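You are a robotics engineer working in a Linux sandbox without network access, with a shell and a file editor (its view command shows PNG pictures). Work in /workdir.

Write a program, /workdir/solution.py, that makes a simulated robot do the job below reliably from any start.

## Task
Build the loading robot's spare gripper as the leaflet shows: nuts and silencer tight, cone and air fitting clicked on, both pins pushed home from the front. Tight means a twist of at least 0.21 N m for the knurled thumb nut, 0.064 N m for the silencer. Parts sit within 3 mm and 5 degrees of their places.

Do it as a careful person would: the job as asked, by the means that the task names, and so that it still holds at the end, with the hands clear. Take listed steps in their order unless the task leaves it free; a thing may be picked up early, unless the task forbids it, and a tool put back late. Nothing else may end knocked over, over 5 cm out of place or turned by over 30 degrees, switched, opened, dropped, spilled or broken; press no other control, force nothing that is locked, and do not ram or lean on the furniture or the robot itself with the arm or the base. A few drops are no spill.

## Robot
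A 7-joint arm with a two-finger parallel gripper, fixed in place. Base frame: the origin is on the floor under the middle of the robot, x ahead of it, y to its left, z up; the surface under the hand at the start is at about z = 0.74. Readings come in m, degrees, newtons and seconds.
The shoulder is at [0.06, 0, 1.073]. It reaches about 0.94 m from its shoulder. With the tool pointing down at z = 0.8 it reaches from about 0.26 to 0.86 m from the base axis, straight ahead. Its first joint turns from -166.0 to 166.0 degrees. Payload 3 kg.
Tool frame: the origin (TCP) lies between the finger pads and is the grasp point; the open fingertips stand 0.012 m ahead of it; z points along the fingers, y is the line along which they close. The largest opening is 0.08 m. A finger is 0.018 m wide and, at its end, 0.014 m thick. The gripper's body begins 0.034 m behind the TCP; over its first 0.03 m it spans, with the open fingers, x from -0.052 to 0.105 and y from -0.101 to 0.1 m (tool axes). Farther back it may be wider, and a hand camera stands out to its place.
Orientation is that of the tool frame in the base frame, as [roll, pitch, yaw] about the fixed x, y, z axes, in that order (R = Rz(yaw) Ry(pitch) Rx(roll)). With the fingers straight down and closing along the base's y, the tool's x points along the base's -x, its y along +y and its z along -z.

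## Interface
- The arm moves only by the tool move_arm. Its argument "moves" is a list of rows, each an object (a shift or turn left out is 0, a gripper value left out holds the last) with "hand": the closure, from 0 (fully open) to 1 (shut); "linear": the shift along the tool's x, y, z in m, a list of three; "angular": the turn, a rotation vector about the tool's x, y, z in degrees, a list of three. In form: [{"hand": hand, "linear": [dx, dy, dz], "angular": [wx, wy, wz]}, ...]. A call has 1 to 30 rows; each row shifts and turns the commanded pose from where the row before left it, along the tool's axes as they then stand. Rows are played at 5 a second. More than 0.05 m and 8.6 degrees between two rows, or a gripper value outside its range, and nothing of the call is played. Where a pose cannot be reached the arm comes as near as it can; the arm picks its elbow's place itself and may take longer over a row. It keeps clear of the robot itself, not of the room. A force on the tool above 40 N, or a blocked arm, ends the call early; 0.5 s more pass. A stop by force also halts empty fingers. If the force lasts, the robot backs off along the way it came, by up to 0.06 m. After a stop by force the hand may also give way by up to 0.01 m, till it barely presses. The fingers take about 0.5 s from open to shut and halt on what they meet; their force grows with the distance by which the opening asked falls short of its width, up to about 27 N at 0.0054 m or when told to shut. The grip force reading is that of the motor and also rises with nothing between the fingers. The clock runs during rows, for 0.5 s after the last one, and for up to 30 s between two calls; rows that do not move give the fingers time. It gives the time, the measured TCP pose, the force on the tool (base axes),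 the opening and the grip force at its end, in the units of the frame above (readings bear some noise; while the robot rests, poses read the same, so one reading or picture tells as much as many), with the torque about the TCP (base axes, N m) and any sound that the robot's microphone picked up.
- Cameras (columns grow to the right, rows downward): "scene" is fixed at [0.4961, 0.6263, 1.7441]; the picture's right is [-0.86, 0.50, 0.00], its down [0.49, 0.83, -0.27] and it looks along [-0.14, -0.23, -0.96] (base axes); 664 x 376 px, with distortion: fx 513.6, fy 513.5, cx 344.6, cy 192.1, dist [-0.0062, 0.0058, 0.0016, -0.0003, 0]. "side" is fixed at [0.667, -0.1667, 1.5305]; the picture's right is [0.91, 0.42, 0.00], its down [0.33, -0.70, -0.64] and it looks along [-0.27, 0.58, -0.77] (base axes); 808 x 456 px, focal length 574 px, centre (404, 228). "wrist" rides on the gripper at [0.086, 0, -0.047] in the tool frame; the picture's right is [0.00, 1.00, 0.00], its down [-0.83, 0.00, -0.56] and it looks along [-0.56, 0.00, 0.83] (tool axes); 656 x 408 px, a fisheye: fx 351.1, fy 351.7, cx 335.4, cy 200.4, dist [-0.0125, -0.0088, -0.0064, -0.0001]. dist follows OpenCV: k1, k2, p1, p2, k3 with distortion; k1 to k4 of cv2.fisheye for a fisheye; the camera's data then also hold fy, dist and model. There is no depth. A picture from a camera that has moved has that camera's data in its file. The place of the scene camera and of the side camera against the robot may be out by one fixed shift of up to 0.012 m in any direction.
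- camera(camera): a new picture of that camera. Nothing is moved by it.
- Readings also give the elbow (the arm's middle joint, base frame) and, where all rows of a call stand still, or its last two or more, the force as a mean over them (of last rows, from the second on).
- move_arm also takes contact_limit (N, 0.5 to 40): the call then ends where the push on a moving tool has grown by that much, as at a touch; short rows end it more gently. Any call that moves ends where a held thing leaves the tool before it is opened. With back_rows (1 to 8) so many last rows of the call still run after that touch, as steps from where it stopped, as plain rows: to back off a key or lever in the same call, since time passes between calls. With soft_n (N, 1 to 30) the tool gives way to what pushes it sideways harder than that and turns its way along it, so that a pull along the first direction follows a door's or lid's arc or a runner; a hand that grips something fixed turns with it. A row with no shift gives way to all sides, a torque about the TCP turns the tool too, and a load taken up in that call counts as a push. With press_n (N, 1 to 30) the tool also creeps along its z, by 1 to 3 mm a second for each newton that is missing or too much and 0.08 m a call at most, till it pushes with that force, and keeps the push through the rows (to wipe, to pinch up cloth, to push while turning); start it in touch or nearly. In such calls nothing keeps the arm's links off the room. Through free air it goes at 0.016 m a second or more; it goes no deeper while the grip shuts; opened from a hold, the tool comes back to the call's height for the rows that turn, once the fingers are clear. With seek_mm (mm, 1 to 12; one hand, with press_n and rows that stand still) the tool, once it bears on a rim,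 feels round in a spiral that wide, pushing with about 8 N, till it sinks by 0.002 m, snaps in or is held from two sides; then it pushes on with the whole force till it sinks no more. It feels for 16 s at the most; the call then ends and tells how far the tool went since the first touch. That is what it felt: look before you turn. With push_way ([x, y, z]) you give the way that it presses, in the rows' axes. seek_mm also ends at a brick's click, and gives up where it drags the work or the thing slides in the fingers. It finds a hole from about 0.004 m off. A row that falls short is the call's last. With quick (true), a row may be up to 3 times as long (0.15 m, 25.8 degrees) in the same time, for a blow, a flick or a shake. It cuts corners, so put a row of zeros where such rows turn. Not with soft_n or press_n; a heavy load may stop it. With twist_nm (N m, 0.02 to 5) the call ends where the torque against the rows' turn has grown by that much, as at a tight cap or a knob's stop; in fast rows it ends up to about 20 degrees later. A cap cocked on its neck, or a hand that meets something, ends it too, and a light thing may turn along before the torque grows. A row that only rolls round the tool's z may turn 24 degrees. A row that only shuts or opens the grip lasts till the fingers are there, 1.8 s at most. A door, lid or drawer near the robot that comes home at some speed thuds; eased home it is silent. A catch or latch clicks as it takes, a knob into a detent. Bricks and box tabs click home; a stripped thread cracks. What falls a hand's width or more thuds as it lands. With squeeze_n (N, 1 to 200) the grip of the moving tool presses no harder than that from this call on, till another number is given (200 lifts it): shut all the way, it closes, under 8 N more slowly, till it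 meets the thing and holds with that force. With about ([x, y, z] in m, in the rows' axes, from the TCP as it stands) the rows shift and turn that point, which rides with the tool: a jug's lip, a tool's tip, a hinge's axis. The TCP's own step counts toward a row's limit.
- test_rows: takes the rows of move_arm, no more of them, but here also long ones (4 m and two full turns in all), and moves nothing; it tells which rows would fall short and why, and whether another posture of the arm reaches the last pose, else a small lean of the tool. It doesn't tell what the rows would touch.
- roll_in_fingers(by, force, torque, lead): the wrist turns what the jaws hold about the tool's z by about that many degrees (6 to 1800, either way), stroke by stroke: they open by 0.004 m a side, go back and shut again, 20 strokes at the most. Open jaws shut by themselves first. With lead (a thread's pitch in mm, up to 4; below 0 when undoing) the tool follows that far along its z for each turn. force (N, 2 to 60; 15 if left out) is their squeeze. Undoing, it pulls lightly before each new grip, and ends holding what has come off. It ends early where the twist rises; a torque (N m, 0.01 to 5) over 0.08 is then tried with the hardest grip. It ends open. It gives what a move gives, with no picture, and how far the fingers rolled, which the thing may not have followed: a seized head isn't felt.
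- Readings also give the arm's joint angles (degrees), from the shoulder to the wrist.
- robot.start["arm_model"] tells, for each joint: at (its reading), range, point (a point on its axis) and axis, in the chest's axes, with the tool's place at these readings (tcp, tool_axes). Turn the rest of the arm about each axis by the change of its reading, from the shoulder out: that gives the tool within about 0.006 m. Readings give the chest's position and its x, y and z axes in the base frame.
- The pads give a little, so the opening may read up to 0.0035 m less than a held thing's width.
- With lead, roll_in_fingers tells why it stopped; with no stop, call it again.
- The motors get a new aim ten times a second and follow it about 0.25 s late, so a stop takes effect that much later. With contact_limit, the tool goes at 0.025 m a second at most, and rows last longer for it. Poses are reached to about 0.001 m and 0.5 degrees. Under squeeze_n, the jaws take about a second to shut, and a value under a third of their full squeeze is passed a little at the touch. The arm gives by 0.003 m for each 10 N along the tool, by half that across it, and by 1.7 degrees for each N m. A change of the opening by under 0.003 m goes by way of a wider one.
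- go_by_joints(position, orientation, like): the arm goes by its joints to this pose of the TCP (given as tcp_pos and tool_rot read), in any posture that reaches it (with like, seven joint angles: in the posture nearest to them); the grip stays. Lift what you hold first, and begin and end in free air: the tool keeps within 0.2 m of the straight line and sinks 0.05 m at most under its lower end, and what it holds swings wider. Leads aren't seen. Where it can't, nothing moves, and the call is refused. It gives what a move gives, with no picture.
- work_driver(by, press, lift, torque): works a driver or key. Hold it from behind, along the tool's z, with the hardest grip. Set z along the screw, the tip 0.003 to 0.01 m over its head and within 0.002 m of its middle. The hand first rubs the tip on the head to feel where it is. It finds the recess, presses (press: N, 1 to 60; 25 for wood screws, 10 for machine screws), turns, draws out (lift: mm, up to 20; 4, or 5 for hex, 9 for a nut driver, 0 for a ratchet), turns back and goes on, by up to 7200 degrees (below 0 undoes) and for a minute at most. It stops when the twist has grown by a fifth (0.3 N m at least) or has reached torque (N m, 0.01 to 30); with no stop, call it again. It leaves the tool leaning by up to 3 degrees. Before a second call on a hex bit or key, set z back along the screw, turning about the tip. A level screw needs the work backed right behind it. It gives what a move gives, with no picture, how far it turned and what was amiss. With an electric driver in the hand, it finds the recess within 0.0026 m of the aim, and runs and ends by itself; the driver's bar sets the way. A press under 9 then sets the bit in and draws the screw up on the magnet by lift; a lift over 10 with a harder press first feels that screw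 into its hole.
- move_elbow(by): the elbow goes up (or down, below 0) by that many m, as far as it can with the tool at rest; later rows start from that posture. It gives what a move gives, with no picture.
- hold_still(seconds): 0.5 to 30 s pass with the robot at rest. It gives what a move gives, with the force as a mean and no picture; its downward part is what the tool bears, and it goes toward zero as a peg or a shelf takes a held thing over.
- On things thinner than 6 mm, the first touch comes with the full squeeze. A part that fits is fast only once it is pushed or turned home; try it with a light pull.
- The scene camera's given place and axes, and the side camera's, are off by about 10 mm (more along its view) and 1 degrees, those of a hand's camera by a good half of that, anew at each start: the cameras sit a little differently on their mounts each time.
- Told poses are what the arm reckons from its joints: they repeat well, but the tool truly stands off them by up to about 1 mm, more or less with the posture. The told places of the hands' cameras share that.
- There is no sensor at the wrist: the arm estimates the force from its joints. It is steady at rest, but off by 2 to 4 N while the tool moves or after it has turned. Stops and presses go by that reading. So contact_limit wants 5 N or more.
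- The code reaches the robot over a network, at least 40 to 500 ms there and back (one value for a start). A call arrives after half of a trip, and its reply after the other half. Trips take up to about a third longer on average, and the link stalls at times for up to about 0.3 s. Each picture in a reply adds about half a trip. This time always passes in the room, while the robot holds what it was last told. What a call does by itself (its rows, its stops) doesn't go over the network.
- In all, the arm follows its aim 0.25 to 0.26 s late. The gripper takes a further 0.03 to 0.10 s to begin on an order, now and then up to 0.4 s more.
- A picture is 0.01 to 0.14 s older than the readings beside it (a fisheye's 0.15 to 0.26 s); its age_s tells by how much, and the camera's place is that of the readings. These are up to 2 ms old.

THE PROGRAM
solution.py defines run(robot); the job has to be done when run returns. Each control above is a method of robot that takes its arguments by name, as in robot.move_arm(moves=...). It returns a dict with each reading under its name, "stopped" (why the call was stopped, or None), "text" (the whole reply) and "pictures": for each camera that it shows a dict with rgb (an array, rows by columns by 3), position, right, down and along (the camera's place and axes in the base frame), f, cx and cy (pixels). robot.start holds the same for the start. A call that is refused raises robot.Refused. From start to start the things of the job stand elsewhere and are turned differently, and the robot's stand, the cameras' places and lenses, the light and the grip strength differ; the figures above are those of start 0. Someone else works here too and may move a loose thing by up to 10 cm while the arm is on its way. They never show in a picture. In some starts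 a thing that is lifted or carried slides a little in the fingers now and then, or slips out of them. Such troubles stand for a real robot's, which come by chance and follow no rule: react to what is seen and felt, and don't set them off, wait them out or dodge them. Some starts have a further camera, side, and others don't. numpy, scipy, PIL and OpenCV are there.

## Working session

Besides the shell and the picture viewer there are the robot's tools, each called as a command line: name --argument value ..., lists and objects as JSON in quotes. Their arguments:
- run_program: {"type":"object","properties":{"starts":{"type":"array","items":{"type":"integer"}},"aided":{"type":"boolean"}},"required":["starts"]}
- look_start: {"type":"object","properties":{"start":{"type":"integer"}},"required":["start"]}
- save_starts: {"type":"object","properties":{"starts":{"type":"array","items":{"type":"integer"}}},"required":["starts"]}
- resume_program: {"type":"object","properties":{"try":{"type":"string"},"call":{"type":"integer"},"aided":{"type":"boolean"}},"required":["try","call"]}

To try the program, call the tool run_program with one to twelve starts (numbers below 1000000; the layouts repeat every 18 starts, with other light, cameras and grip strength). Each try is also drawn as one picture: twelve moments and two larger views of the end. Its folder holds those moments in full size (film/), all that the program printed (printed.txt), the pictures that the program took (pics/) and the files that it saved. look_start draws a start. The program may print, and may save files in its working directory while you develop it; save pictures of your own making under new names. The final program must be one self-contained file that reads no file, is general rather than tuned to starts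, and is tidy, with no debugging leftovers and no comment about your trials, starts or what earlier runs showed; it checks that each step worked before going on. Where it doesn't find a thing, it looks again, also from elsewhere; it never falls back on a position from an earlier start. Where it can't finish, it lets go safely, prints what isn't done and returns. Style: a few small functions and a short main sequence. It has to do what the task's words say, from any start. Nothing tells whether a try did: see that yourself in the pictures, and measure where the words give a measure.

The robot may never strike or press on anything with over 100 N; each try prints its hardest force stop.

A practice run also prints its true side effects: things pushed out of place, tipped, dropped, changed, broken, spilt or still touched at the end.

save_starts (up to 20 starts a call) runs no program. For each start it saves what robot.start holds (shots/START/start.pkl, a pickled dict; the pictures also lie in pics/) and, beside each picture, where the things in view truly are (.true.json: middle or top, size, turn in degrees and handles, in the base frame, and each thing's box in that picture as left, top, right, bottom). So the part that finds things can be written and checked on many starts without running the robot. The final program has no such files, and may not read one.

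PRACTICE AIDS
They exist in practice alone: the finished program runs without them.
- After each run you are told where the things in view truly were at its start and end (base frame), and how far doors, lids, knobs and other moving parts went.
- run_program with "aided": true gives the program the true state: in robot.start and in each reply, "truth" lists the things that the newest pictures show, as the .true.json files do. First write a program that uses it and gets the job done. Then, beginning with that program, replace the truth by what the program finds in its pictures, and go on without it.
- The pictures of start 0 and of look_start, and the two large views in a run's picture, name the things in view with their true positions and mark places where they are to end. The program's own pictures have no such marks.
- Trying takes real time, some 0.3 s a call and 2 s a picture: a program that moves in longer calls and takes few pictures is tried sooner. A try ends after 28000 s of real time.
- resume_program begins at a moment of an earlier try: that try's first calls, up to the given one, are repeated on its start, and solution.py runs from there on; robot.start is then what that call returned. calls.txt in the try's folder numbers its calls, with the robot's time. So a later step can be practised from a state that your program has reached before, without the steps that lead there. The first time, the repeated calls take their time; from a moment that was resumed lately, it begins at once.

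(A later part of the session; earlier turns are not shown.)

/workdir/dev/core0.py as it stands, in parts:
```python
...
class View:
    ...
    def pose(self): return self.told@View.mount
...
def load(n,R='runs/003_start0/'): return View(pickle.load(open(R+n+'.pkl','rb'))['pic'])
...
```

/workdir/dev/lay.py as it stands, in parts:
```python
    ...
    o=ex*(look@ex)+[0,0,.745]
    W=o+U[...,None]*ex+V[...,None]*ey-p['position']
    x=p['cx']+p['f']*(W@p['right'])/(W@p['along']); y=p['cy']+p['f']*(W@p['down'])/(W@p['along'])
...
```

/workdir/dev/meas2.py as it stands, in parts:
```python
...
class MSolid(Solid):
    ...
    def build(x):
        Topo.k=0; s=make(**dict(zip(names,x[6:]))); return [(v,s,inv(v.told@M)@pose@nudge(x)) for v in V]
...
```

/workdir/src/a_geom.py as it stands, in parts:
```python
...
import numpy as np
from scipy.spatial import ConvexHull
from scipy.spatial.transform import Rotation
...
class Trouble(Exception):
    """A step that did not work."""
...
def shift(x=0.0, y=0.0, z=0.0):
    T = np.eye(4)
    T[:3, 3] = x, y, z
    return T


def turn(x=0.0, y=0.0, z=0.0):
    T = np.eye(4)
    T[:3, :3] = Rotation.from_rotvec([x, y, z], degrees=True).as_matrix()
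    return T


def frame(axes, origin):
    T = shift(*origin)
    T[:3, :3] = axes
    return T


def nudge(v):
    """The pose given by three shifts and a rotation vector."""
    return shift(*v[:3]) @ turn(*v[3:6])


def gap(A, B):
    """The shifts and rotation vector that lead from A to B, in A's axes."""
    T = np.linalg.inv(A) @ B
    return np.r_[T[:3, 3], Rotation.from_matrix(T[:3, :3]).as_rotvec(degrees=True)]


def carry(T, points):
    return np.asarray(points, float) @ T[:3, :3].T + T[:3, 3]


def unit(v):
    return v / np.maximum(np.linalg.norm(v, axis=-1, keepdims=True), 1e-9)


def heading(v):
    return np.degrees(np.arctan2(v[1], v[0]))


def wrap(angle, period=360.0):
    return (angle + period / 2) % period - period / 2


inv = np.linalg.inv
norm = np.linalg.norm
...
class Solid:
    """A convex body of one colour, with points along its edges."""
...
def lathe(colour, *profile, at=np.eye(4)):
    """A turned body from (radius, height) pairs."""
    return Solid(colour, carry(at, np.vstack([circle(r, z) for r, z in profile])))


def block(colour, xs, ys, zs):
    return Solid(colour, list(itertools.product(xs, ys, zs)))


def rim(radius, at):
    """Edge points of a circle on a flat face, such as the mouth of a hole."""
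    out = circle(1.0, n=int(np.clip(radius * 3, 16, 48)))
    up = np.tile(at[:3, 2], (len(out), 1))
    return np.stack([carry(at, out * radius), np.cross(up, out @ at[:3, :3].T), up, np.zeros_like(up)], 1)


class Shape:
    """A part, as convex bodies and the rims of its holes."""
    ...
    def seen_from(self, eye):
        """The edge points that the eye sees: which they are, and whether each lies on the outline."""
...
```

View /workdir/dev/m1.png

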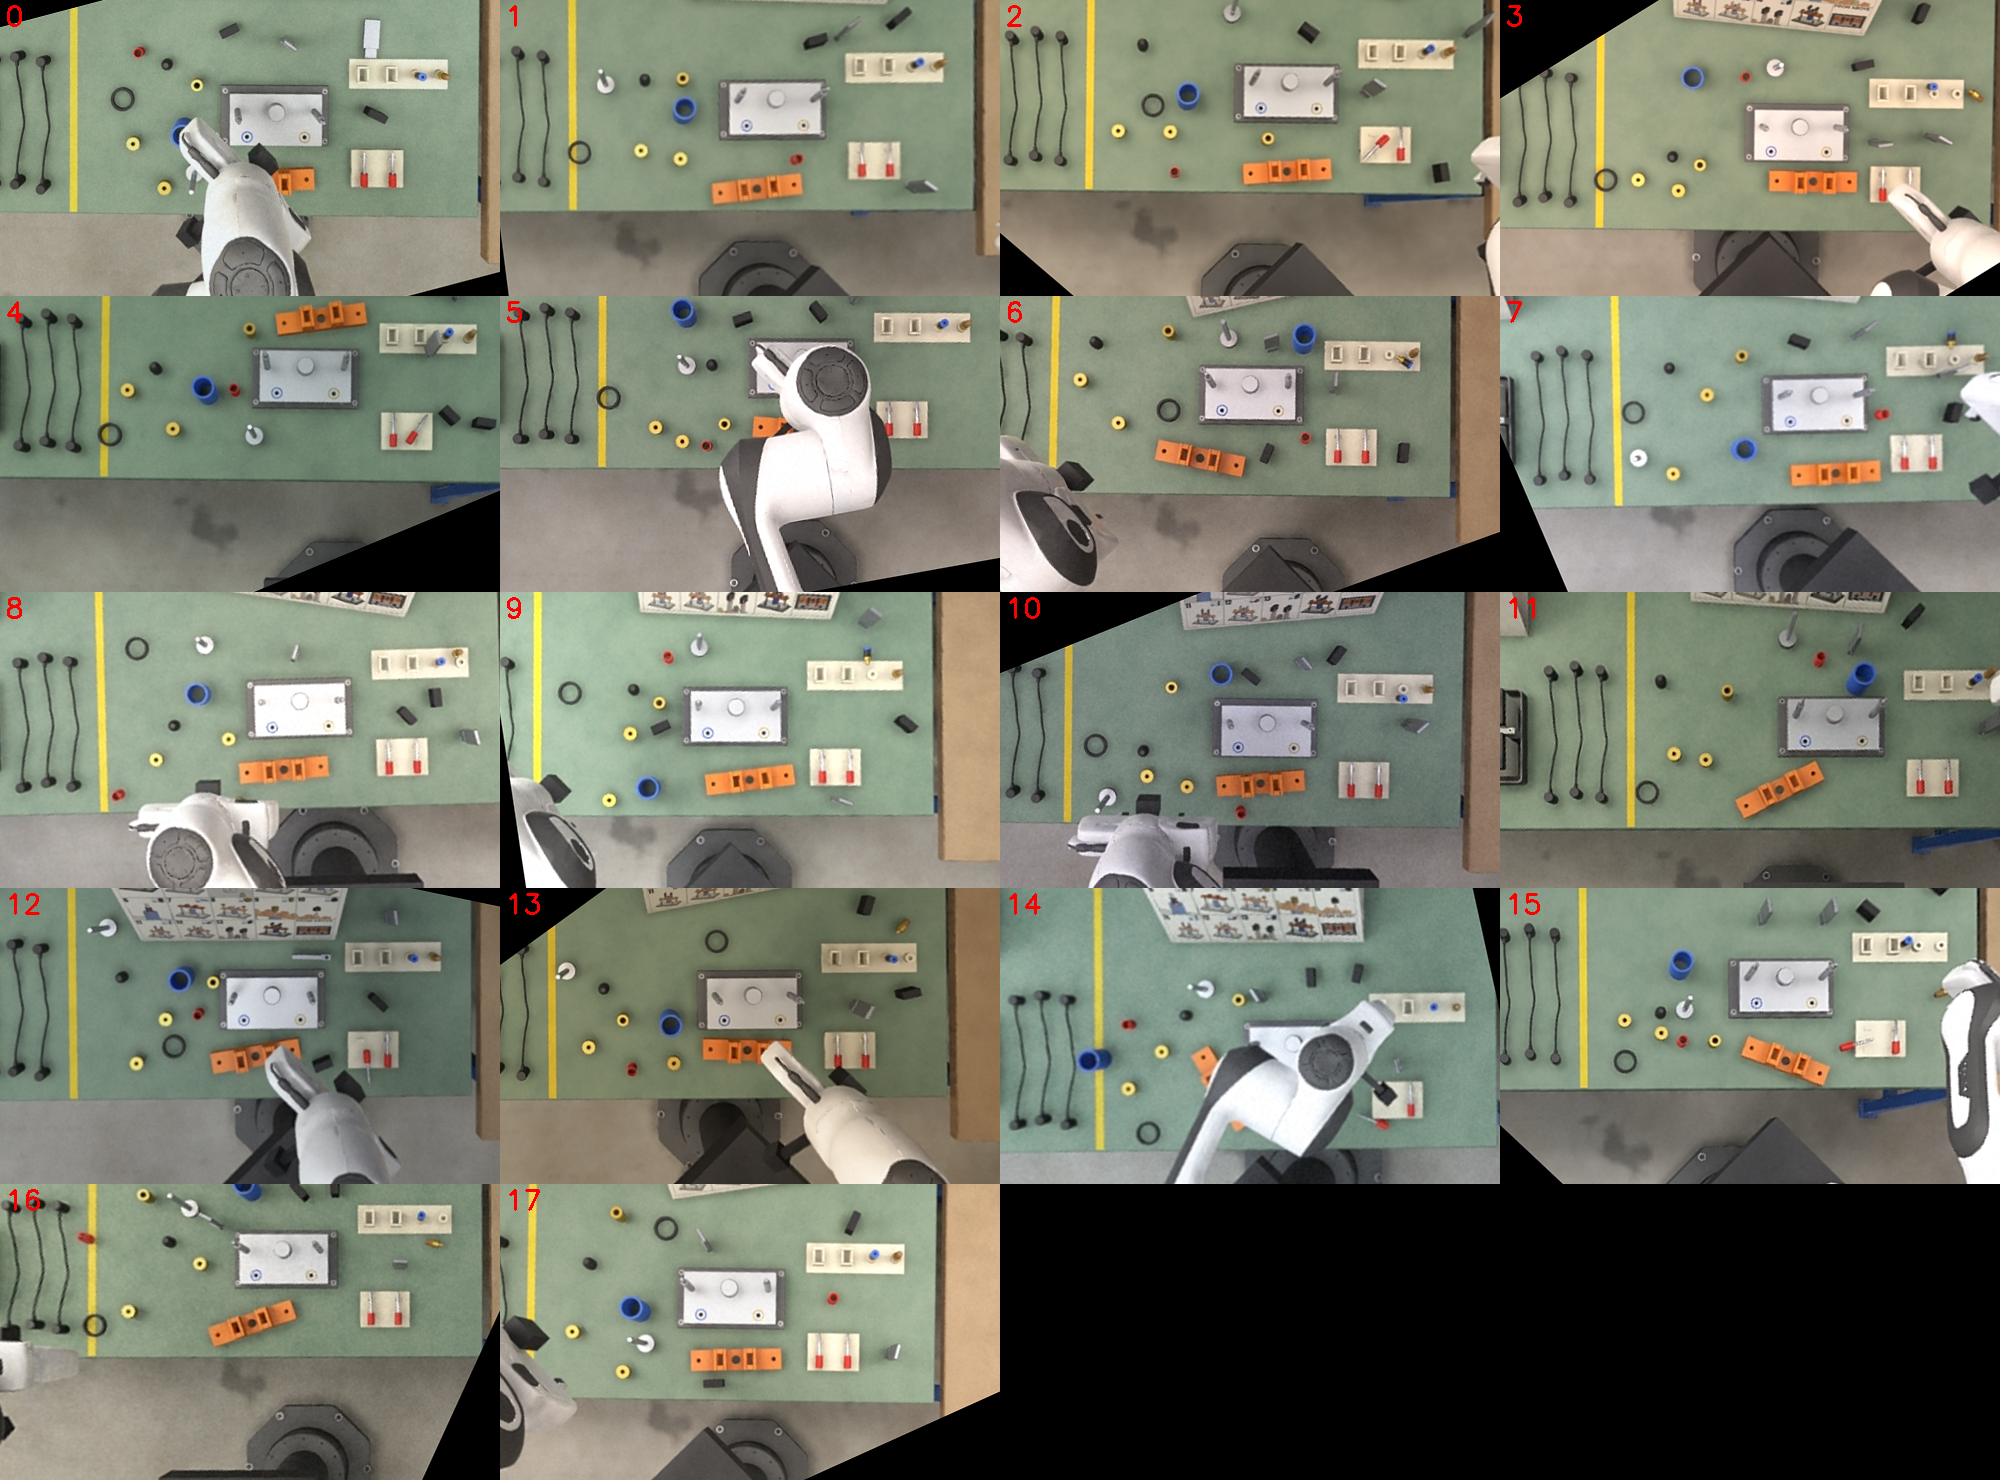

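```bash
cd /workdir && cat > src/b_parts.py <<'E'


# ---------------------------------------------------------------- the kit
# A part's z points up as it is built in. The base's origin is under its boss, on its top face; its front is -y.

def chamfered(colour, x, y, z0, z1, cut):
    return Solid(colour, [(sx * (x - c), sy * (y - c), z) for sx in (-1, 1) for sy in (-1, 1)
                          for c, z in ((0, z0), (0, z1 - cut), (cut, z1))])


SIDES = (-1, 1)
BENCH = -32.0
PORT_X, PORT_Y, STUD_X, POCKET_X = 60.0, -54.0, 80.0, 31.0
ALONG_Y = turn(x=-90)

BASE = Shape(
    [block('grey', (-96, 96), (-72, 36), (-22, 0)), block('grey', (-113.5, 113.5), (-79.5, 48.5), (BENCH, -22)),
     lathe('grey', (18.4, 0), (18.4, 14.5), (15.5, 17.5))]
    + [lathe('grey', (7, 0), (7, 67), at=shift(s * STUD_X)) for s in SIDES]
    + [lathe('grey', (3.9, 67), (3.9, 88.8), (2.5, 90.3), at=shift(s * STUD_X)) for s in SIDES],
    [rim(r, shift(s * PORT_X, PORT_Y)) for s in SIDES for r in (4.3, 9.1, 12.0)])

SHAPES = {
    'fitting': Shape([lathe('brass', (3, 0), (3.9, 1.5), (3.9, 8.8)), lathe('brass', (7.9, 8.8), (7.9, 15.2)),
                      lathe('black', (7.4, 15.2), (7.4, 31.2)), lathe('blue', (8.5, 31.2), (8.5, 35.6))],
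                     [rim(2.8, shift(z=35.6))]),
    'silencer': Shape([lathe('brass', (3, 0), (3.9, 1.5), (3.9, 8.8)), lathe('brass', (8.5, 8.8), (8.5, 20.8)),
                       lathe('bronze', (7.4, 20.8), (6, 37), (4, 39))]),
    'collar': Shape([lathe('black', (25.3, 0), (25.3, 8))], [rim(19, shift(z=8)), rim(19, turn(x=180))]),
    'barrel': Shape([lathe('blue', (23.4, 0), (23.4, 58))], [rim(19, shift(z=58)), rim(19, turn(x=180))]),
    'piston': Shape([lathe('grey', (18.4, 0), (18.4, 14)), lathe('grey', (5.7, 14), (5.7, 110), (3.7, 112))]),
    'spring': Shape([lathe('red', (10.2, 0.8), (10.2, 31.2))]),
    'head': Shape([block('orange', (-96.2, 96.2), (-22, 22), (0, 13.7))]
                  + [block('orange', (s * 18.5, s * 43.6), (-22, 22), (13.7, 36)) for s in SIDES],
                  [rim(9.4, shift(z=13.7))] + [rim(4.7, shift(s * STUD_X, 0, 13.7)) for s in SIDES]
                  + [rim(3.6, shift(s * POCKET_X, t * 22, 25) @ turn(x=-90 * t)) for s in SIDES for t in SIDES]),
    'nut': Shape([lathe('brass', (9, 0), (9, 7.2)), lathe('brass', (14.4, 7.2), (14.4, 20.6))],
                 [rim(4.3, shift(z=20.6)), rim(4.3, turn(x=180))]),
    'bush': Shape([lathe('brass', (8.8, 0), (8.8, 12)), lathe('brass', (12.3, 12), (12.3, 37.4))],
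                  [rim(6, shift(z=37.4)), rim(6, turn(x=180))]),
    'cone': Shape([lathe('black', (12.5, 0), (12.5, 17.2), (5.2, 27.6))]),
    'jaw': Shape([block('grey', (-5.9, 5.9), (-11.5, 11.5), (0.5, 21)), chamfered('grey', 4, 15.8, 21, 85.2, 2)],
                 [rim(3.5, shift(0, t * 11.5, 10.8) @ turn(x=-90 * t)) for t in SIDES]),
    'pin': Shape([lathe('red', (7.7, 0), (7.7, 26.5)), lathe('grey', (2.9, 26.5), (2.9, 69.5), (1, 74.4))]),
    'pad': Shape([block('black', (-8.4, 8.4), (-20.4, 20.4), (0, 33.8))]),
}
E
cat > src/c_view.py <<'E'


# ---------------------------------------------------------------- pictures

def sample(image, pixels, how=cv2.INTER_LINEAR):
    flat = np.asarray(pixels, np.float32).reshape(-1, 2)
    rows = np.vstack([flat, np.zeros((1000 - len(flat) % 1000, 2), np.float32)]).reshape(-1, 1000, 2)
    values = cv2.remap(image, rows, None, how, borderMode=cv2.BORDER_CONSTANT)
    return values.reshape((-1,) + image.shape[2:])[:len(flat)].reshape(pixels.shape[:-1] + image.shape[2:])


class View:
    """A picture of the wrist camera. Its true pose is the told one times the mount's error."""

    def __init__(self, picture, opening, mount):
        axes = Rotation.from_matrix(np.c_[picture['right'], picture['down'], picture['along']]).as_matrix()
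        self.told = frame(axes, np.array(picture['position']) * 1000)
        self.pose = self.told @ mount
        self.focal = np.array([picture['f'], picture['fy']])
        self.centre = np.array([picture['cx'], picture['cy']])
        self.bend = np.r_[picture['dist'][::-1], 1]
        self.rgb = cv2.GaussianBlur(picture['rgb'].astype(np.float32), (0, 0), 0.6)
        grey = self.rgb.mean(2, keepdims=True)
        self.tone = grey + 2 * (self.rgb - grey)
        self.free = self.beside_fingers(opening, CAMERA @ mount)

    def beside_fingers(self, opening, camera):
        """A mask of the pixels that show the room."""
        free = np.zeros(self.rgb.shape[:2], np.uint8)
        free[3:-3, 3:-3] = 1
        rows, columns = np.indices(free.shape)
        free[np.hypot(columns - self.centre[0], rows - self.centre[1]) > 0.96 * self.focal[0]] = 0
        for finger in finger_corners(opening, 1.0):
            cv2.fillConvexPoly(free, cv2.convexHull(self.pixels(carry(inv(camera), finger)).astype(np.int32)), 0)
        return free

    def pixels(self, points):
        """Where points given in the camera's frame show."""
        r = np.hypot(points[..., 0], points[..., 1])
        angle = np.minimum(np.arctan2(r, points[..., 2]), 1.35)
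        bent = angle * np.polyval(self.bend, angle * angle) / np.maximum(r, 1e-9)
        return self.centre + self.focal * points[..., :2] * bent[..., None]

    def project(self, points):
        return self.pixels(carry(inv(self.pose), points))

    def shows(self, pixels):
        return sample(self.free, pixels, cv2.INTER_NEAREST) > 0

    def outline(self, shape, T):
        """Edge points of a shape posed at T in the camera's frame: index, on the outline, pixel, outward normal."""
        index, outer = shape.seen_from(inv(T)[:3, 3])
        point, tangent, a, b = shape.edges[index].transpose(1, 0, 2)
        at = self.pixels(carry(T, point))
        along = unit(self.pixels(carry(T, point + 0.1 * tangent)) - at)
        normal = np.c_[-along[:, 1], along[:, 0]]
        outward = self.pixels(carry(T, point + 0.1 * (a + b))) - at
        return index, outer, at, normal * np.where((normal * outward).sum(1) < 0, -1, 1)[:, None]

    def edges_near(self, shape, T, reach):
        """The picture's edges within reach of a shape's: index, pixel, normal and weight of each."""
        index, _, at, normal = self.outline(shape, T)
        steps = np.arange(-reach - 1, reach + 1.01, 0.5)
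        line = at[:, None] + steps[:, None] * normal[:, None]
        keep = self.shows(line).all(1)
        index, at, normal = index[keep], at[keep], normal[keep]
        profile = sample(self.tone, line[keep], cv2.INTER_CUBIC)
        slope = norm(profile[:, 2:] - profile[:, :-2], axis=2)
        before, here, after, steps = slope[:, :-2], slope[:, 1:-1], slope[:, 2:], steps[2:-2]
        peak = (here >= before) & (here > after)
        best = np.arange(len(at)), (np.sqrt(here) * peak * np.exp(-0.85 * (steps / reach) ** 2)).argmax(1)
        bulge = np.minimum(before[best] - 2 * here[best] + after[best], -1e-6)
        offset = steps[best[1]] + np.clip(0.25 * (before[best] - after[best]) / bulge, -0.5, 0.5)
        return index, at + offset[:, None] * normal, normal, np.clip((here[best] - 4) / 20, 0, 1) * peak[best]


def fit(place, spread, reaches=(5, 3, 2, 1.5, 1.5)):
    """Lays shapes on the pictures' edges. place(x) lists (view, shape, pose in the camera's frame).

    x starts at zero and is expected within spread. Returns x and the share of edge points that agree.
    """
    x, prior = np.zeros(len(spread)), 1 / np.square(spread)
    for reach in reaches:
        found = [view.edges_near(shape, T, reach) for view, shape, T in place(x)]
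        clear = np.concatenate([edge[3] for edge in found])

        def misses(x):
            return np.concatenate([((view.pixels(carry(T, shape.edges[i, 0])) - at) * normal).sum(1)
                                   for (view, shape, T), (i, at, normal, _) in zip(place(x), found)])

        miss = misses(x)
        J = np.array([(misses(x + 0.01 * e) - miss) / 0.01 for e in np.eye(len(x))]).T
        step = np.zeros(len(x))
        for _ in range(6):
            weight = clear / (1 + ((miss + J @ step) / (0.3 * reach)) ** 2)
            step = -np.linalg.solve(J.T * weight @ J + np.diag(prior), J.T @ (weight * miss) + prior * x)
        x = x + step
    return x, np.sum((abs(miss + J @ step) < 0.9) & (clear > 0.15)) / max(len(miss), 12)
E
cat > src/d_arm.py <<'E'


# ---------------------------------------------------------------- the arm

DOWN = turn(y=180)
CAMERA = shift(85.85, 0, -47.35) @ turn(y=-34.2) @ turn(z=90)
SHOULDER = np.array([60.0, 0.0, 1073.0])
FULL_OPENING = 80.0


def finger_corners(opening, margin=0.0):
    """The corners of the convex pieces of both fingers, in the tool's frame."""
    sections = ((12, 9, 0, 11), (-12, 9, 0, 15), (-36, 11, 2, 27))
    return [np.array([(sx * (x + margin), side * (opening / 2 + y), z + margin) for z, x, inner, outer in piece
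                      for sx in SIDES for y in (inner - margin, outer + margin)])
            for side in SIDES for piece in (sections[:2], sections[1:])]


def hand_at(point, yaw, tilt=0.0):
    """The tool at a point, fingers down, its camera facing yaw; tilt swings the fingers that way."""
    return shift(*point) @ turn(z=yaw) @ turn(y=-tilt) @ DOWN


def looking_at(point, distance, yaw, tilt=0.0):
    T = hand_at(point, yaw, tilt)
    return shift(*(point - carry(T @ CAMERA, [0, 0, distance]))) @ T


def raised(T, z):
    return shift(z=max(z - T[2, 3], 0)) @ T


def wrist_roll(T):
    """How far the hand is turned from the middle of the last joint's range."""
    _, _, z, w = Rotation.from_matrix((T @ DOWN)[:3, :3]).as_quat()
    return wrap(np.degrees(2 * np.arctan2(z, w)) - heading(T[:3, 3] - SHOULDER) - 45)


def between(A, B, step, swing):
    """Poses on the straight way from A to B, turning the way round that the wrist allows."""
    ends = []
    for T in (A, B):
        yaw = wrist_roll(T) + heading(T[:3, 3] - SHOULDER) + 45
        ends.append(np.r_[T[:3, 3], yaw, gap(turn(z=yaw), T @ DOWN)[3:]])
    way = ends[1] - ends[0]
    n = max(1, int(np.ceil(max(norm(way[:3]) / step, norm(way[3:]) / swing))))
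    return [shift(*v[:3]) @ turn(z=v[3]) @ turn(*v[4:]) @ DOWN for v in ends[0] + np.outer(np.arange(1, n + 1) / n, way)]


def rows_through(start, targets, step=48.0, swing=8.2):
    poses = [start]
    for target in targets:
        poses += between(poses[-1], target, step, swing)
    gaps = [gap(A, B) for A, B in zip(poses, poses[1:])]
    return [{'linear': (g[:3] / 1000).tolist(), 'angular': g[3:].tolist()} for g in gaps]


class Arm:
    """Moves the tool by absolute poses and keeps the latest readings."""

    def __init__(self, robot):
        self.robot, self.mount = robot, np.eye(4)
        self.read(robot.start)
        self.aim = self.pose

    def read(self, reply):
        self.reply = reply
        self.pose = frame(Rotation.from_euler('xyz', reply['tool_rot'], degrees=True).as_matrix(),
                          np.array(reply['tcp_pos']) * 1000)
        self.opening = reply['gripper_width'] * 1000
        self.force = np.array(reply.get('mean force', reply['wrist_force']))
        return reply

    def move(self, *targets, step=48.0, rest=0, **options):
        """Goes through the targets; False if something ended the move early."""
        rows = rows_through(self.aim, targets, step) + [{}] * rest
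        self.aim = targets[-1] if targets else self.aim
        for first in range(0, len(rows), 30):
            stopped = self.read(self.robot.move_arm(moves=rows[first:first + 30], **options))['stopped']
            if stopped:
                break
        short = abs(gap(self.pose, self.aim)).max() > 4
        if stopped or short or 'press_n' in options:
            self.aim = self.pose
        return not (stopped or short)

    def settle(self, target):
        """Takes out what the last move left of the way to the target."""
        for _ in range(3):
            off = target[:3, 3] - self.pose[:3, 3]
            if abs(off).max() < 0.65 and abs(gap(self.pose, target)[3:]).max() < 0.45:
                break
            self.aim = self.pose
            self.move(target, rest=1)

    def travel(self, target, height, rest=1):
        """Up to the height, across and down to the target."""
        way = [raised(self.aim, height), raised(target, height), target]
        return self.move(*[T for T, last in zip(way, [self.aim] + way) if not np.allclose(T, last)], rest=rest)

    def reaches(self, start, *targets):
        rows = rows_through(self.aim, (start,) + targets, 400.0, 45.0)
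        return 'would fall short' not in self.robot.test_rows(moves=rows[:30])

    def grip(self, opening, squeeze=None):
        options = {} if squeeze is None else {'squeeze_n': squeeze}
        self.read(self.robot.move_arm(moves=[{'hand': float(np.clip(1 - opening / FULL_OPENING, 0, 1))}], **options))

    def look(self):
        return View(self.robot.camera(camera='wrist')['pictures']['wrist'], self.opening, self.mount)
E
cat > src/e_base.py <<'E'


# ---------------------------------------------------------------- finding the base and the camera's mount

BENCH_GUESS = 740.0


def grid(T, xs, ys, cell):
    """The points of a rectangle in T's xy plane, as rows by columns."""
    x, y = np.meshgrid(np.arange(*xs, cell), np.arange(*ys, cell))
    return carry(T, np.dstack([x, y, 0 * x]))


def ports_in(view):
    """The middles of the blue and the yellow ring round the base's two ports, or None."""
    points = grid(shift(*view.pose[:2, 3], BENCH_GUESS - BENCH), (-350, 350), (-350, 350), 1.0)
    pixels = view.project(points)
    rgb = sample(view.rgb, pixels) + 20
    blueness = (rgb[..., 2] - rgb[..., :2].mean(2)) / rgb.mean(2) * view.shows(pixels)
    r = np.hypot(*np.mgrid[-18:19, -18:19])
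    bands = [(abs(r - middle) < 1.5).astype(np.float32) for middle in (10.5, 6.5, 15)]
    ring, inside, outside = [cv2.filter2D(blueness.astype(np.float32), -1, band / band.sum()) for band in bands]
    peaks = []
    for score in (ring - np.maximum(inside, outside), np.minimum(inside, outside) - ring):
        top = (score == cv2.dilate(score, np.ones((15, 15)))) & (score > 0.09)
        peaks.append(list(zip(score[top], points[top])))
    pairs = [(a * b, p, q) for (a, p), (b, q) in itertools.product(*peaks) if abs(norm(p - q) - 2 * PORT_X) < 6]
    return np.array(max(pairs, key=lambda pair: pair[0])[1:]) if pairs else None


def base_at(ports):
    return shift(*ports.mean(0)) @ turn(z=heading(ports[1] - ports[0])) @ shift(y=-PORT_Y)


def search_base(arm):
    """Sweeps over the bench, beginning where the scene camera looks, till the ports show."""
    scene = arm.robot.start['pictures']['scene']
    eye, along = np.array(scene['position']) * 1000, np.array(scene['along'])
    first = heading(eye + along * (BENCH_GUESS - eye[2]) / along[2] - SHOULDER)
    for radius, offset in itertools.product((470, 380, 580), (0, -30, 30, -60, 60, -90, 90)):
        azimuth = float(np.clip(first + offset, -130, 130))
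        arm.travel(hand_at(carry(shift(SHOULDER[0]) @ turn(z=azimuth), [radius, 0, 1050]), azimuth, -15), 1050)
        ports = ports_in(arm.look())
        if ports is not None and (ports.mean(0) - SHOULDER) @ base_at(ports)[:3, 1] > 0:
            return base_at(ports)
    raise Trouble('the base is not to be seen')


def calibrate(views, base):
    """The base's pose and the camera's error on its mount, from pictures of the base."""
    seen = [(view, ports_in(view)) for view in views]
    seen = [(view, view.project(ports)) for view, ports in seen
            if ports is not None and norm(base_at(ports)[:3, 3] - base[:3, 3]) < 30]
    if len(seen) < 4:
        raise Trouble('the base shows in too few pictures')
    spread = np.r_[10, 10, 10, 0.15, 0.15, 3, 5, 5, 5, 1, 1, 1]
    ports = [(s * PORT_X, PORT_Y, 0) for s in SIDES]

    def place(x):
        return [(view, BASE, inv(view.told @ nudge(x[6:])) @ base @ nudge(x[:6])) for view, _ in seen]

    def misses(x):
        return np.r_[np.ravel([view.pixels(carry(T, ports)) - at for (view, _, T), (_, at) in zip(place(x), seen)]),
                     x / spread]

    rough = least_squares(misses, np.zeros(12), loss='soft_l1').x
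    fine, share = fit(lambda x: place(rough + x), spread * [1, 1, 1, 0.2, 0.2, 1, 1, 1, 1, 1, 1, 1], (3, 2, 1.5, 1.5))
    if share < 0.4:
        raise Trouble('the base does not look as it should')
    return base @ nudge((rough + fine)[:6]), nudge((rough + fine)[6:])


def circle_base(arm, base):
    """Pictures of the base from several sides and distances."""
    middle, facing = carry(base, [0, -35, 0]), heading(base[:3, 3] - SHOULDER)
    views = []
    for distance, yaw, tilt in ((225, -80, -10), (235, -30, 15), (200, 0, -28), (235, 40, 12), (225, 100, -10)):
        arm.travel(looking_at(middle, distance, facing + yaw, tilt), base[2, 3] + 125)
        views.append(arm.look())
    return views


def overlook(base, x, y, tilt):
    """A pose for a picture of the bench from over a point in the base's frame, or as near to it as is in reach."""
    out = carry(base, [x, y, 0]) - SHOULDER
    radius, azimuth = np.clip(np.hypot(*out[:2]), 240, 560), heading(out)
    spot = carry(shift(SHOULDER[0]) @ turn(z=azimuth), [radius, 0, base[2, 3] + 275])
    return looking_at(spot, 0, azimuth, tilt)


def sweep(arm, base):
    spots = [(x, 30, -12) for x in (-400, -200, 0, 200, 400)] + [(x, -170, -22) for x in (340, 110, -110, -340)]
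    views = []
    for spot in spots:
        arm.travel(overlook(base, *spot), base[2, 3] + 200)
        views.append(arm.look())
    return views
E
sed -i 's/^from scipy.spatial import ConvexHull/from scipy.optimize import least_squares\nfrom scipy.spatial import ConvexHull/' src/a_geom.py
cat > dev/rec.py <<'E'


import pickle as _pk, time as _tm
class Rec:
    """dev wrapper: logs calls and stores wrist pictures"""
    def __init__(s, r): s.r = r; s.start = r.start; s.Refused = r.Refused; s.n = 0; s.k = 0; s.last = r.start; s.truth = r.start.get('truth'); s.log = open('log.txt', 'w')
    def __getattr__(s, name):
        def f(**kw):
            o = getattr(s.r, name)(**kw); s.k += 1
            if o.get('truth'): s.truth = o['truth']
            if 'tcp_pos' in o: s.last = o
            if name == 'camera':
                _pk.dump({'pic': o['pictures'][kw['camera']], 'o': {k: v for k, v in s.last.items() if k != 'pictures'}, 'truth': o.get('truth'), 'call': s.k}, open('v%03d.pkl' % s.n, 'wb')); 
                s.log.write(f'#{s.k} picture v{s.n:03d}\n'); s.n += 1
            else:
                lines = [l for l in o['text'].split('\n') if not l.startswith(('chest', 'elbow', 'joints allow'))]
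                s.log.write(f"#{s.k} {name} n={len(kw.get('moves', []))} { {k: v for k, v in kw.items() if k != 'moves'} } " + ' | '.join(lines) + '\n')
            s.log.flush()
            return o
        return f
E
cat > dev/e4.py <<'E'
def run(robot):
    robot = Rec(robot); t0 = _tm.time()
    arm = Arm(robot)
    base = search_base(arm)
    views = circle_base(arm, base)
    b, m = calibrate(views, base); print('5 views', gap(np.eye(4), b).round(2), gap(np.eye(4), m).round(2))
    views += sweep(arm, base)
    base, arm.mount = calibrate(views, base); print('all', gap(np.eye(4), base).round(2), gap(np.eye(4), arm.mount).round(2))
    _pk.dump((base, arm.mount, robot.n), open('cal.pkl', 'wb'))
    print('real', _tm.time() - t0, _tm.strftime('%H:%M:%S'))
E
cat > dev/build.sh <<'E'
#!/bin/bash
# build.sh [extra dev files...]
cd /workdir; cat src/[a-y]_*.py "$@" > solution.py; python3 -c "import ast;ast.parse(open('solution.py').read())"
E
chmod +x dev/build.sh; dev/build.sh dev/rec.py dev/e4.py; python3 - <<'E'
import pickle,time,sys
exec(open('/workdir/solution.py').read())
V=[View(pickle.load(open(f'/workdir/runs/003_start0/base{i}.pkl','rb'))['pic'],80,np.eye(4)) for i in range(6)]
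t=time.time(); p=ports_in(V[0]); print(p,time.time()-t)
b,m=calibrate(V,base_at(p)); print(gap(np.eye(4),b).round(2),gap(np.eye(4),m).round(2),time.time()-t)
print(gap(np.eye(4),CAMERA))
ims=[]
for h,o in ((25,60),(50,40),(75,20),(100,0)):
    v=View(pickle.load(open(f'/workdir/runs/004_start0/fing{h}.pkl','rb'))['pic'],o,m)
    ims.append((v.rgb[...,::-1]*(0.5+0.5*v.free[...,None])).astype('uint8')[270:])
cv2.imwrite('/workdir/dev/m1.png',cv2.resize(np.vstack(ims),None,fx=1.5,fy=1.5))
E
```

```text
[[332.3 386.8 772. ]
 [417.3 302.8 772. ]] 0.15248918533325195
[ 4.1327e+02  3.8550e+02  7.7193e+02 -4.0000e-02 -2.0000e-02 -4.4990e+01] [-0.3  -0.65 -1.49 -0.74  0.3   0.44] 0.9353618621826172
[ 85.85         0.         -47.35       -26.78802198 -26.78802198
  87.07582631]
```

View /workdir/dev/m1.png

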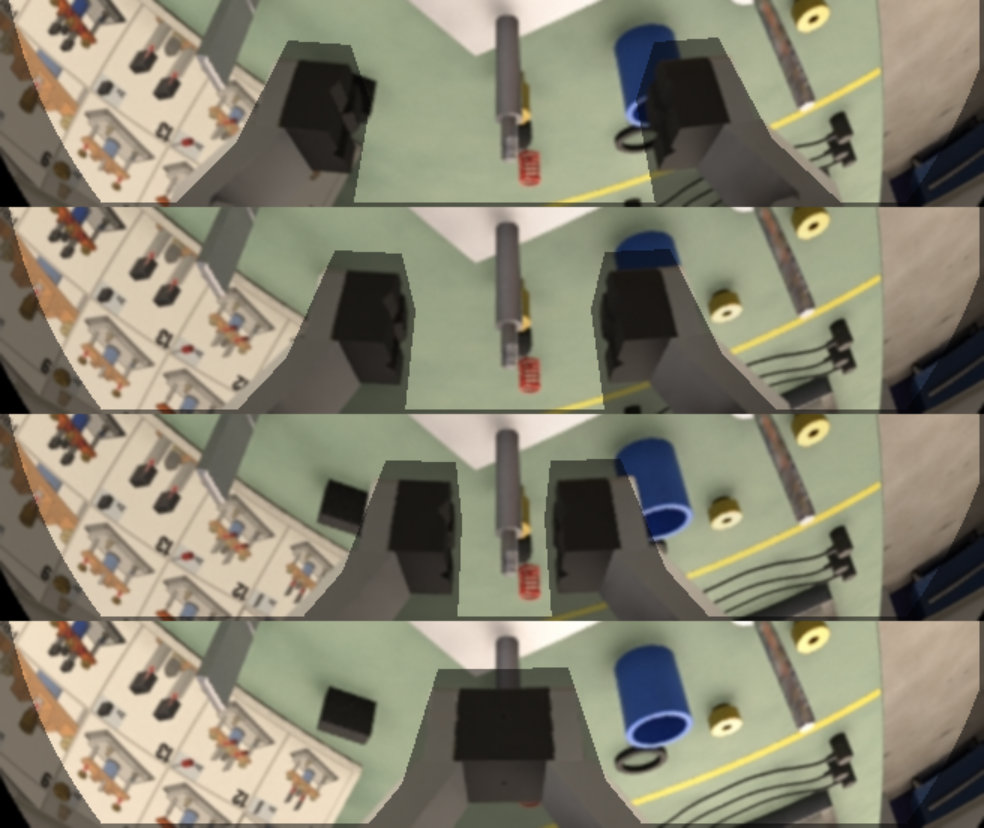

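run_program --starts '[0,3,6,7,12,14]' --aided true

```text
start 0: the program ran to its end; ended at 48 s after 30 calls; force stops 0; side effects: none; picture: runs/005_start0/film.png
truly, at the start (base frame, m): seal collar middle [0.194, 0.629, 0.744], turned -111.0 degrees; cylinder barrel middle [0.245, 0.49, 0.769], turned 55.0 degrees; piston middle [0.196, 0.409, 0.796], turned 138.0 degrees; return spring middle [0.294, 0.675, 0.756], turned -70.0 degrees; gripper head middle [0.297, 0.286, 0.758], turned -42.0 degrees; rod bush middle [0.335, 0.54, 0.759], turned -78.0 degrees; gripper jaw middle [0.53, 0.47, 0.782], turned -171.0 degrees; lock pin middle [0.459, 0.163, 0.756], turned -45.0 degrees; jaw pad middle [0.462, 0.572, 0.757], turned -108.0 degrees; gripper jaw middle [0.665, 0.347, 0.745], turned -139.0 degrees; lock pin middle [0.502, 0.121, 0.756], turned -45.0 degrees; jaw pad middle [0.557, 0.229, 0.757], turned -160.0 degrees; drive cone middle [0.317, 0.615, 0.754], turned -50.0 degrees; knurled thumb nut middle [0.129, 0.432, 0.75], turned -36.0 degrees; knurled thumb nut middle [0.148, 0.546, 0.75], turned -10.0 degrees; air fitting middle [0.679, 0.226, 0.765], turned -45.0 degrees
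truly, at the end (base frame, m): seal collar middle [0.194, 0.629, 0.744], turned -111.0 degrees; cylinder barrel middle [0.245, 0.49, 0.769], turned 55.0 degrees; piston middle [0.196, 0.409, 0.796], turned 138.0 degrees; return spring middle [0.294, 0.675, 0.756], turned -70.0 degrees; gripper head middle [0.297, 0.286, 0.758], turned -42.0 degrees; rod bush middle [0.335, 0.54, 0.759], turned -78.0 degrees; gripper jaw middle [0.53, 0.47, 0.782], turned -171.0 degrees; lock pin middle [0.459, 0.163, 0.756], turned -45.0 degrees; jaw pad middle [0.462, 0.572, 0.757], turned -108.0 degrees; gripper jaw middle [0.665, 0.347, 0.745], turned -139.0 degrees; lock pin middle [0.502, 0.121, 0.756], turned -45.0 degrees; jaw pad middle [0.557, 0.229, 0.757], turned -160.0 degrees; drive cone middle [0.317, 0.615, 0.754], turned -50.0 degrees; knurled thumb nut middle [0.129, 0.432, 0.75], turned -36.0 degrees; knurled thumb nut middle [0.148, 0.546, 0.75], turned -10.0 degrees; air fitting middle [0.679, 0.226, 0.765], turned -45.0 degrees
5 views [ 4.1326e+02  3.8547e+02  7.7142e+02 -3.0000e-02  1.0000e-02 -4.5010e+01] [ 0.17 -0.84 -0.73 -0.71  0.19  0.45]
all [ 4.1324e+02  3.8549e+02  7.7142e+02 -2.0000e-02  3.0000e-02 -4.4960e+01] [-0.15 -0.81 -0.71 -0.7   0.28  0.42]
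real 57.59377694129944 21:53:51

start 3: the program ran to its end; ended at 40 s after 30 calls; force stops 0; side effects: none; picture: runs/005_start3/film.png
truly, at the start (base frame, m): seal collar middle [-0.007, 0.56, 0.744], turned -60.0 degrees; cylinder barrel middle [0.288, 0.585, 0.769], turned 31.0 degrees; piston middle [0.432, 0.477, 0.796], turned 124.0 degrees; return spring middle [0.371, 0.508, 0.756], turned -125.0 degrees; gripper head middle [0.318, 0.239, 0.758], turned -45.0 degrees; rod bush middle [0.168, 0.441, 0.759], turned 31.0 degrees; gripper jaw middle [0.476, 0.206, 0.782], turned 53.0 degrees; lock pin middle [0.424, 0.128, 0.756], turned -45.0 degrees; jaw pad middle [0.742, 0.339, 0.757], turned -69.0 degrees; gripper jaw middle [0.572, 0.127, 0.782], turned 17.0 degrees; lock pin middle [0.466, 0.085, 0.756], turned -45.0 degrees; jaw pad middle [0.573, 0.346, 0.757], turned 59.0 degrees; drive cone middle [0.135, 0.494, 0.754], turned -19.0 degrees; knurled thumb nut middle [0.094, 0.433, 0.75], turned -34.0 degrees; knurled thumb nut middle [0.048, 0.511, 0.75], turned -92.0 degrees; air fitting middle [0.646, 0.21, 0.762], turned -137.0 degrees
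truly, at the end (base frame, m): seal collar middle [-0.007, 0.56, 0.744], turned -60.0 degrees; cylinder barrel middle [0.288, 0.585, 0.769], turned 31.0 degrees; piston middle [0.432, 0.477, 0.796], turned 124.0 degrees; return spring middle [0.371, 0.508, 0.756], turned -125.0 degrees; gripper head middle [0.318, 0.239, 0.758], turned -45.0 degrees; rod bush middle [0.168, 0.441, 0.759], turned 31.0 degrees; gripper jaw middle [0.476, 0.206, 0.782], turned 53.0 degrees; lock pin middle [0.424, 0.128, 0.756], turned -45.0 degrees; jaw pad middle [0.742, 0.339, 0.757], turned -69.0 degrees; gripper jaw middle [0.572, 0.127, 0.782], turned 17.0 degrees; lock pin middle [0.466, 0.085, 0.756], turned -45.0 degrees; jaw pad middle [0.573, 0.346, 0.757], turned 59.0 degrees; drive cone middle [0.135, 0.494, 0.754], turned -19.0 degrees; knurled thumb nut middle [0.094, 0.433, 0.75], turned -34.0 degrees; knurled thumb nut middle [0.048, 0.511, 0.75], turned -92.0 degrees; air fitting middle [0.646, 0.21, 0.762], turned -137.0 degrees
5 views [ 3.7743e+02  3.4994e+02  7.7129e+02 -6.0000e-02  4.0000e-02 -4.4950e+01] [-6.48 -2.78  0.25 -0.1   0.61 -0.04]
all [ 3.7756e+02  3.4992e+02  7.7106e+02 -7.0000e-02  8.0000e-02 -4.4950e+01] [-6.7  -2.37  0.6   0.03  0.67 -0.04]
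real 59.6072723865509 21:53:31

start 6: the program crashed; ended at 16 s after 12 calls; force stops 0; side effects: none; picture: runs/005_start6/film.png
truly, at the start (base frame, m): seal collar middle [0.215, 0.584, 0.744], turned 132.0 degrees; cylinder barrel middle [0.53, 0.483, 0.769], turned -12.0 degrees; piston middle [0.418, 0.602, 0.796], turned -167.0 degrees; return spring middle [0.385, 0.33, 0.756], turned 170.0 degrees; gripper head middle [0.192, 0.458, 0.758], turned 124.0 degrees; rod bush middle [0.334, 0.697, 0.759], turned 87.0 degrees; gripper jaw middle [0.472, 0.523, 0.782], turned 62.0 degrees; lock pin middle [0.424, 0.269, 0.756], turned -45.0 degrees; jaw pad middle [0.513, 0.16, 0.757], turned 130.0 degrees; gripper jaw middle [0.505, 0.368, 0.782], turned 131.0 degrees; lock pin middle [0.466, 0.227, 0.756], turned -45.0 degrees; jaw pad middle [0.302, 0.364, 0.757], turned -68.0 degrees; drive cone middle [0.205, 0.8, 0.754], turned -7.0 degrees; knurled thumb nut middle [0.119, 0.635, 0.75], turned -62.0 degrees; knurled thumb nut middle [0.125, 0.761, 0.75], turned -5.0 degrees; air fitting middle [0.657, 0.3, 0.752], turned -167.0 degrees
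truly, at the end (base frame, m): seal collar middle [0.215, 0.584, 0.744], turned 132.0 degrees; cylinder barrel middle [0.53, 0.483, 0.769], turned -12.0 degrees; piston middle [0.418, 0.602, 0.796], turned -167.0 degrees; return spring middle [0.385, 0.33, 0.756], turned 170.0 degrees; gripper head middle [0.192, 0.458, 0.758], turned 124.0 degrees; rod bush middle [0.334, 0.697, 0.759], turned 87.0 degrees; gripper jaw middle [0.472, 0.523, 0.782], turned 62.0 degrees; lock pin middle [0.424, 0.269, 0.756], turned -45.0 degrees; jaw pad middle [0.513, 0.16, 0.757], turned 130.0 degrees; gripper jaw middle [0.505, 0.368, 0.782], turned 131.0 degrees; lock pin middle [0.466, 0.227, 0.756], turned -45.0 degrees; jaw pad middle [0.302, 0.364, 0.757], turned -68.0 degrees; drive cone middle [0.205, 0.8, 0.754], turned -7.0 degrees; knurled thumb nut middle [0.119, 0.635, 0.75], turned -62.0 degrees; knurled thumb nut middle [0.125, 0.761, 0.75], turned -5.0 degrees; air fitting middle [0.657, 0.3, 0.752], turned -167.0 degrees
Traceback (most recent call last):
  File "solution.py", line 514, in run
    b, m = calibrate(views, base); print('5 views', gap(np.eye(4), b).round(2), gap(np.eye(4), m).round(2))
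           ~~~~~~~~~^^^^^^^^^^^^^
  File "solution.py", line 446, in calibrate
    raise Trouble('the base shows in too few pictures')
<run_path>.Trouble: the base shows in too few pictures

start 7: the program ran to its end; ended at 40 s after 30 calls; force stops 0; side effects: none; picture: runs/005_start7/film.png
truly, at the start (base frame, m): seal collar middle [0.008, 0.755, 0.744], turned 168.0 degrees; cylinder barrel middle [0.115, 0.527, 0.769], turned -153.0 degrees; piston middle [-0.055, 0.677, 0.796], turned 79.0 degrees; return spring middle [0.379, 0.362, 0.756], turned 109.0 degrees; gripper head middle [0.219, 0.345, 0.758], turned -43.0 degrees; rod bush middle [0.256, 0.668, 0.759], turned -175.0 degrees; gripper jaw middle [0.533, 0.328, 0.786], turned 66.0 degrees; lock pin middle [0.353, 0.269, 0.756], turned -45.0 degrees; jaw pad middle [0.487, 0.255, 0.757], turned -63.0 degrees; gripper jaw middle [0.469, 0.52, 0.782], turned 83.0 degrees; lock pin middle [0.395, 0.227, 0.756], turned -45.0 degrees; jaw pad middle [0.368, 0.601, 0.757], turned 23.0 degrees; drive cone middle [0.133, 0.765, 0.754], turned 151.0 degrees; knurled thumb nut middle [0.146, 0.664, 0.75], turned -26.0 degrees; knurled thumb nut middle [-0.028, 0.599, 0.75], turned -74.0 degrees; air fitting middle [0.6, 0.363, 0.748], turned -48.0 degrees
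truly, at the end (base frame, m): seal collar middle [0.008, 0.755, 0.744], turned 168.0 degrees; cylinder barrel middle [0.115, 0.527, 0.769], turned -153.0 degrees; piston middle [-0.055, 0.677, 0.796], turned 79.0 degrees; return spring middle [0.379, 0.362, 0.756], turned 109.0 degrees; gripper head middle [0.219, 0.345, 0.758], turned -43.0 degrees; rod bush middle [0.256, 0.668, 0.759], turned -175.0 degrees; gripper jaw middle [0.533, 0.328, 0.786], turned 66.0 degrees; lock pin middle [0.353, 0.269, 0.756], turned -45.0 degrees; jaw pad middle [0.487, 0.255, 0.757], turned -63.0 degrees; gripper jaw middle [0.469, 0.52, 0.782], turned 83.0 degrees; lock pin middle [0.395, 0.227, 0.756], turned -45.0 degrees; jaw pad middle [0.368, 0.601, 0.757], turned 23.0 degrees; drive cone middle [0.133, 0.765, 0.754], turned 151.0 degrees; knurled thumb nut middle [0.146, 0.664, 0.75], turned -26.0 degrees; knurled thumb nut middle [-0.028, 0.599, 0.75], turned -74.0 degrees; air fitting middle [0.6, 0.363, 0.748], turned -48.0 degrees
5 views [ 3.0815e+02  4.9095e+02  7.7180e+02 -6.0000e-02  1.0000e-02 -4.4780e+01] [ 1.96 -0.85 -6.57  0.28  0.03 -0.65]
all [ 3.0825e+02  4.9080e+02  7.7192e+02 -5.0000e-02  2.0000e-02 -4.5090e+01] [ 3.21 -1.13 -6.69  0.19 -0.28 -0.4 ]
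real 57.076255798339844 21:53:30

start 12: the program ran to its end; ended at 47 s after 30 calls; force stops 0; side effects: none; picture: runs/005_start12/film.png
truly, at the start (base frame, m): seal collar middle [0.108, 0.525, 0.744], turned 27.0 degrees; cylinder barrel middle [0.233, 0.616, 0.769], turned 160.0 degrees; piston middle [0.195, 0.807, 0.796], turned 125.0 degrees; return spring middle [0.201, 0.538, 0.756], turned 156.0 degrees; gripper head middle [0.221, 0.385, 0.758], turned -36.0 degrees; rod bush middle [0.275, 0.564, 0.759], turned -178.0 degrees; gripper jaw middle [0.636, 0.394, 0.782], turned 143.0 degrees; lock pin middle [0.374, 0.195, 0.756], turned 140.0 degrees; jaw pad middle [0.311, 0.272, 0.757], turned 67.0 degrees; gripper jaw middle [0.459, 0.451, 0.756], turned 44.0 degrees; lock pin middle [0.431, 0.191, 0.756], turned -45.0 degrees; jaw pad middle [0.49, 0.28, 0.757], turned 1.0 degrees; drive cone middle [0.139, 0.711, 0.754], turned 60.0 degrees; knurled thumb nut middle [0.143, 0.58, 0.75], turned -43.0 degrees; knurled thumb nut middle [0.032, 0.558, 0.75], turned -12.0 degrees; air fitting middle [0.608, 0.297, 0.765], turned -45.0 degrees
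truly, at the end (base frame, m): seal collar middle [0.108, 0.525, 0.744], turned 27.0 degrees; cylinder barrel middle [0.233, 0.616, 0.769], turned 160.0 degrees; piston middle [0.195, 0.807, 0.796], turned 125.0 degrees; return spring middle [0.201, 0.538, 0.756], turned 156.0 degrees; gripper head middle [0.221, 0.385, 0.758], turned -36.0 degrees; rod bush middle [0.275, 0.564, 0.759], turned -178.0 degrees; gripper jaw middle [0.636, 0.394, 0.782], turned 143.0 degrees; lock pin middle [0.374, 0.195, 0.756], turned 140.0 degrees; jaw pad middle [0.311, 0.272, 0.757], turned 67.0 degrees; gripper jaw middle [0.459, 0.451, 0.756], turned 44.0 degrees; lock pin middle [0.431, 0.191, 0.756], turned -45.0 degrees; jaw pad middle [0.49, 0.28, 0.757], turned 1.0 degrees; drive cone middle [0.139, 0.711, 0.754], turned 60.0 degrees; knurled thumb nut middle [0.143, 0.58, 0.75], turned -43.0 degrees; knurled thumb nut middle [0.032, 0.558, 0.75], turned -12.0 degrees; air fitting middle [0.608, 0.297, 0.765], turned -45.0 degrees
5 views [ 3.4315e+02  4.5585e+02  7.7163e+02 -4.0000e-02  2.0000e-02 -4.5010e+01] [ 2.48 -0.48  4.86  0.73  0.09 -0.13]
all [ 3.4316e+02  4.5587e+02  7.7141e+02 -4.0000e-02 -0.0000e+00 -4.4980e+01] [ 2.65 -0.25  4.98  0.82  0.04 -0.18]
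real 62.70780372619629 21:53:34

start 14: the program crashed; ended at 21 s after 12 calls; force stops 0; side effects: none; picture: runs/005_start14/film.png
truly, at the start (base frame, m): seal collar middle [0.373, -0.009, 0.744], turned -171.0 degrees; cylinder barrel middle [0.562, -0.052, 0.769], turned -101.0 degrees; piston middle [0.503, -0.325, 0.796], turned -19.0 degrees; return spring middle [0.567, -0.154, 0.756], turned 21.0 degrees; gripper head middle [0.325, -0.195, 0.758], turned 165.0 degrees; rod bush middle [0.43, -0.362, 0.759], turned 41.0 degrees; gripper jaw middle [0.09, -0.5, 0.782], turned 59.0 degrees; lock pin middle [0.042, -0.374, 0.748], turned -68.0 degrees; jaw pad middle [0.355, -0.504, 0.757], turned -133.0 degrees; gripper jaw middle [0.403, -0.399, 0.782], turned -103.0 degrees; lock pin middle [0.015, -0.466, 0.756], turned -135.0 degrees; jaw pad middle [0.29, -0.581, 0.757], turned 32.0 degrees; drive cone middle [0.493, -0.253, 0.754], turned 154.0 degrees; knurled thumb nut middle [0.473, -0.163, 0.75], turned -140.0 degrees; knurled thumb nut middle [0.469, -0.055, 0.75], turned 164.0 degrees; air fitting middle [0.12, -0.643, 0.765], turned -135.0 degrees
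truly, at the end (base frame, m): seal collar middle [0.373, -0.009, 0.744], turned -171.0 degrees; cylinder barrel middle [0.562, -0.052, 0.769], turned -101.0 degrees; piston middle [0.503, -0.325, 0.796], turned -19.0 degrees; return spring middle [0.567, -0.154, 0.756], turned 21.0 degrees; gripper head middle [0.325, -0.195, 0.758], turned 165.0 degrees; rod bush middle [0.43, -0.362, 0.759], turned 41.0 degrees; gripper jaw middle [0.09, -0.5, 0.782], turned 59.0 degrees; lock pin middle [0.042, -0.374, 0.748], turned -68.0 degrees; jaw pad middle [0.355, -0.504, 0.757], turned -133.0 degrees; gripper jaw middle [0.403, -0.399, 0.782], turned -103.0 degrees; lock pin middle [0.015, -0.466, 0.756], turned -135.0 degrees; jaw pad middle [0.29, -0.581, 0.757], turned 32.0 degrees; drive cone middle [0.493, -0.253, 0.754], turned 154.0 degrees; knurled thumb nut middle [0.473, -0.163, 0.75], turned -140.0 degrees; knurled thumb nut middle [0.469, -0.055, 0.75], turned 164.0 degrees; air fitting middle [0.12, -0.643, 0.765], turned -135.0 degrees
Traceback (most recent call last):
  File "solution.py", line 514, in run
    b, m = calibrate(views, base); print('5 views', gap(np.eye(4), b).round(2), gap(np.eye(4), m).round(2))
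           ~~~~~~~~~^^^^^^^^^^^^^
  File "solution.py", line 446, in calibrate
    raise Trouble('the base shows in too few pictures')
<run_path>.Trouble: the base shows in too few pictures
```

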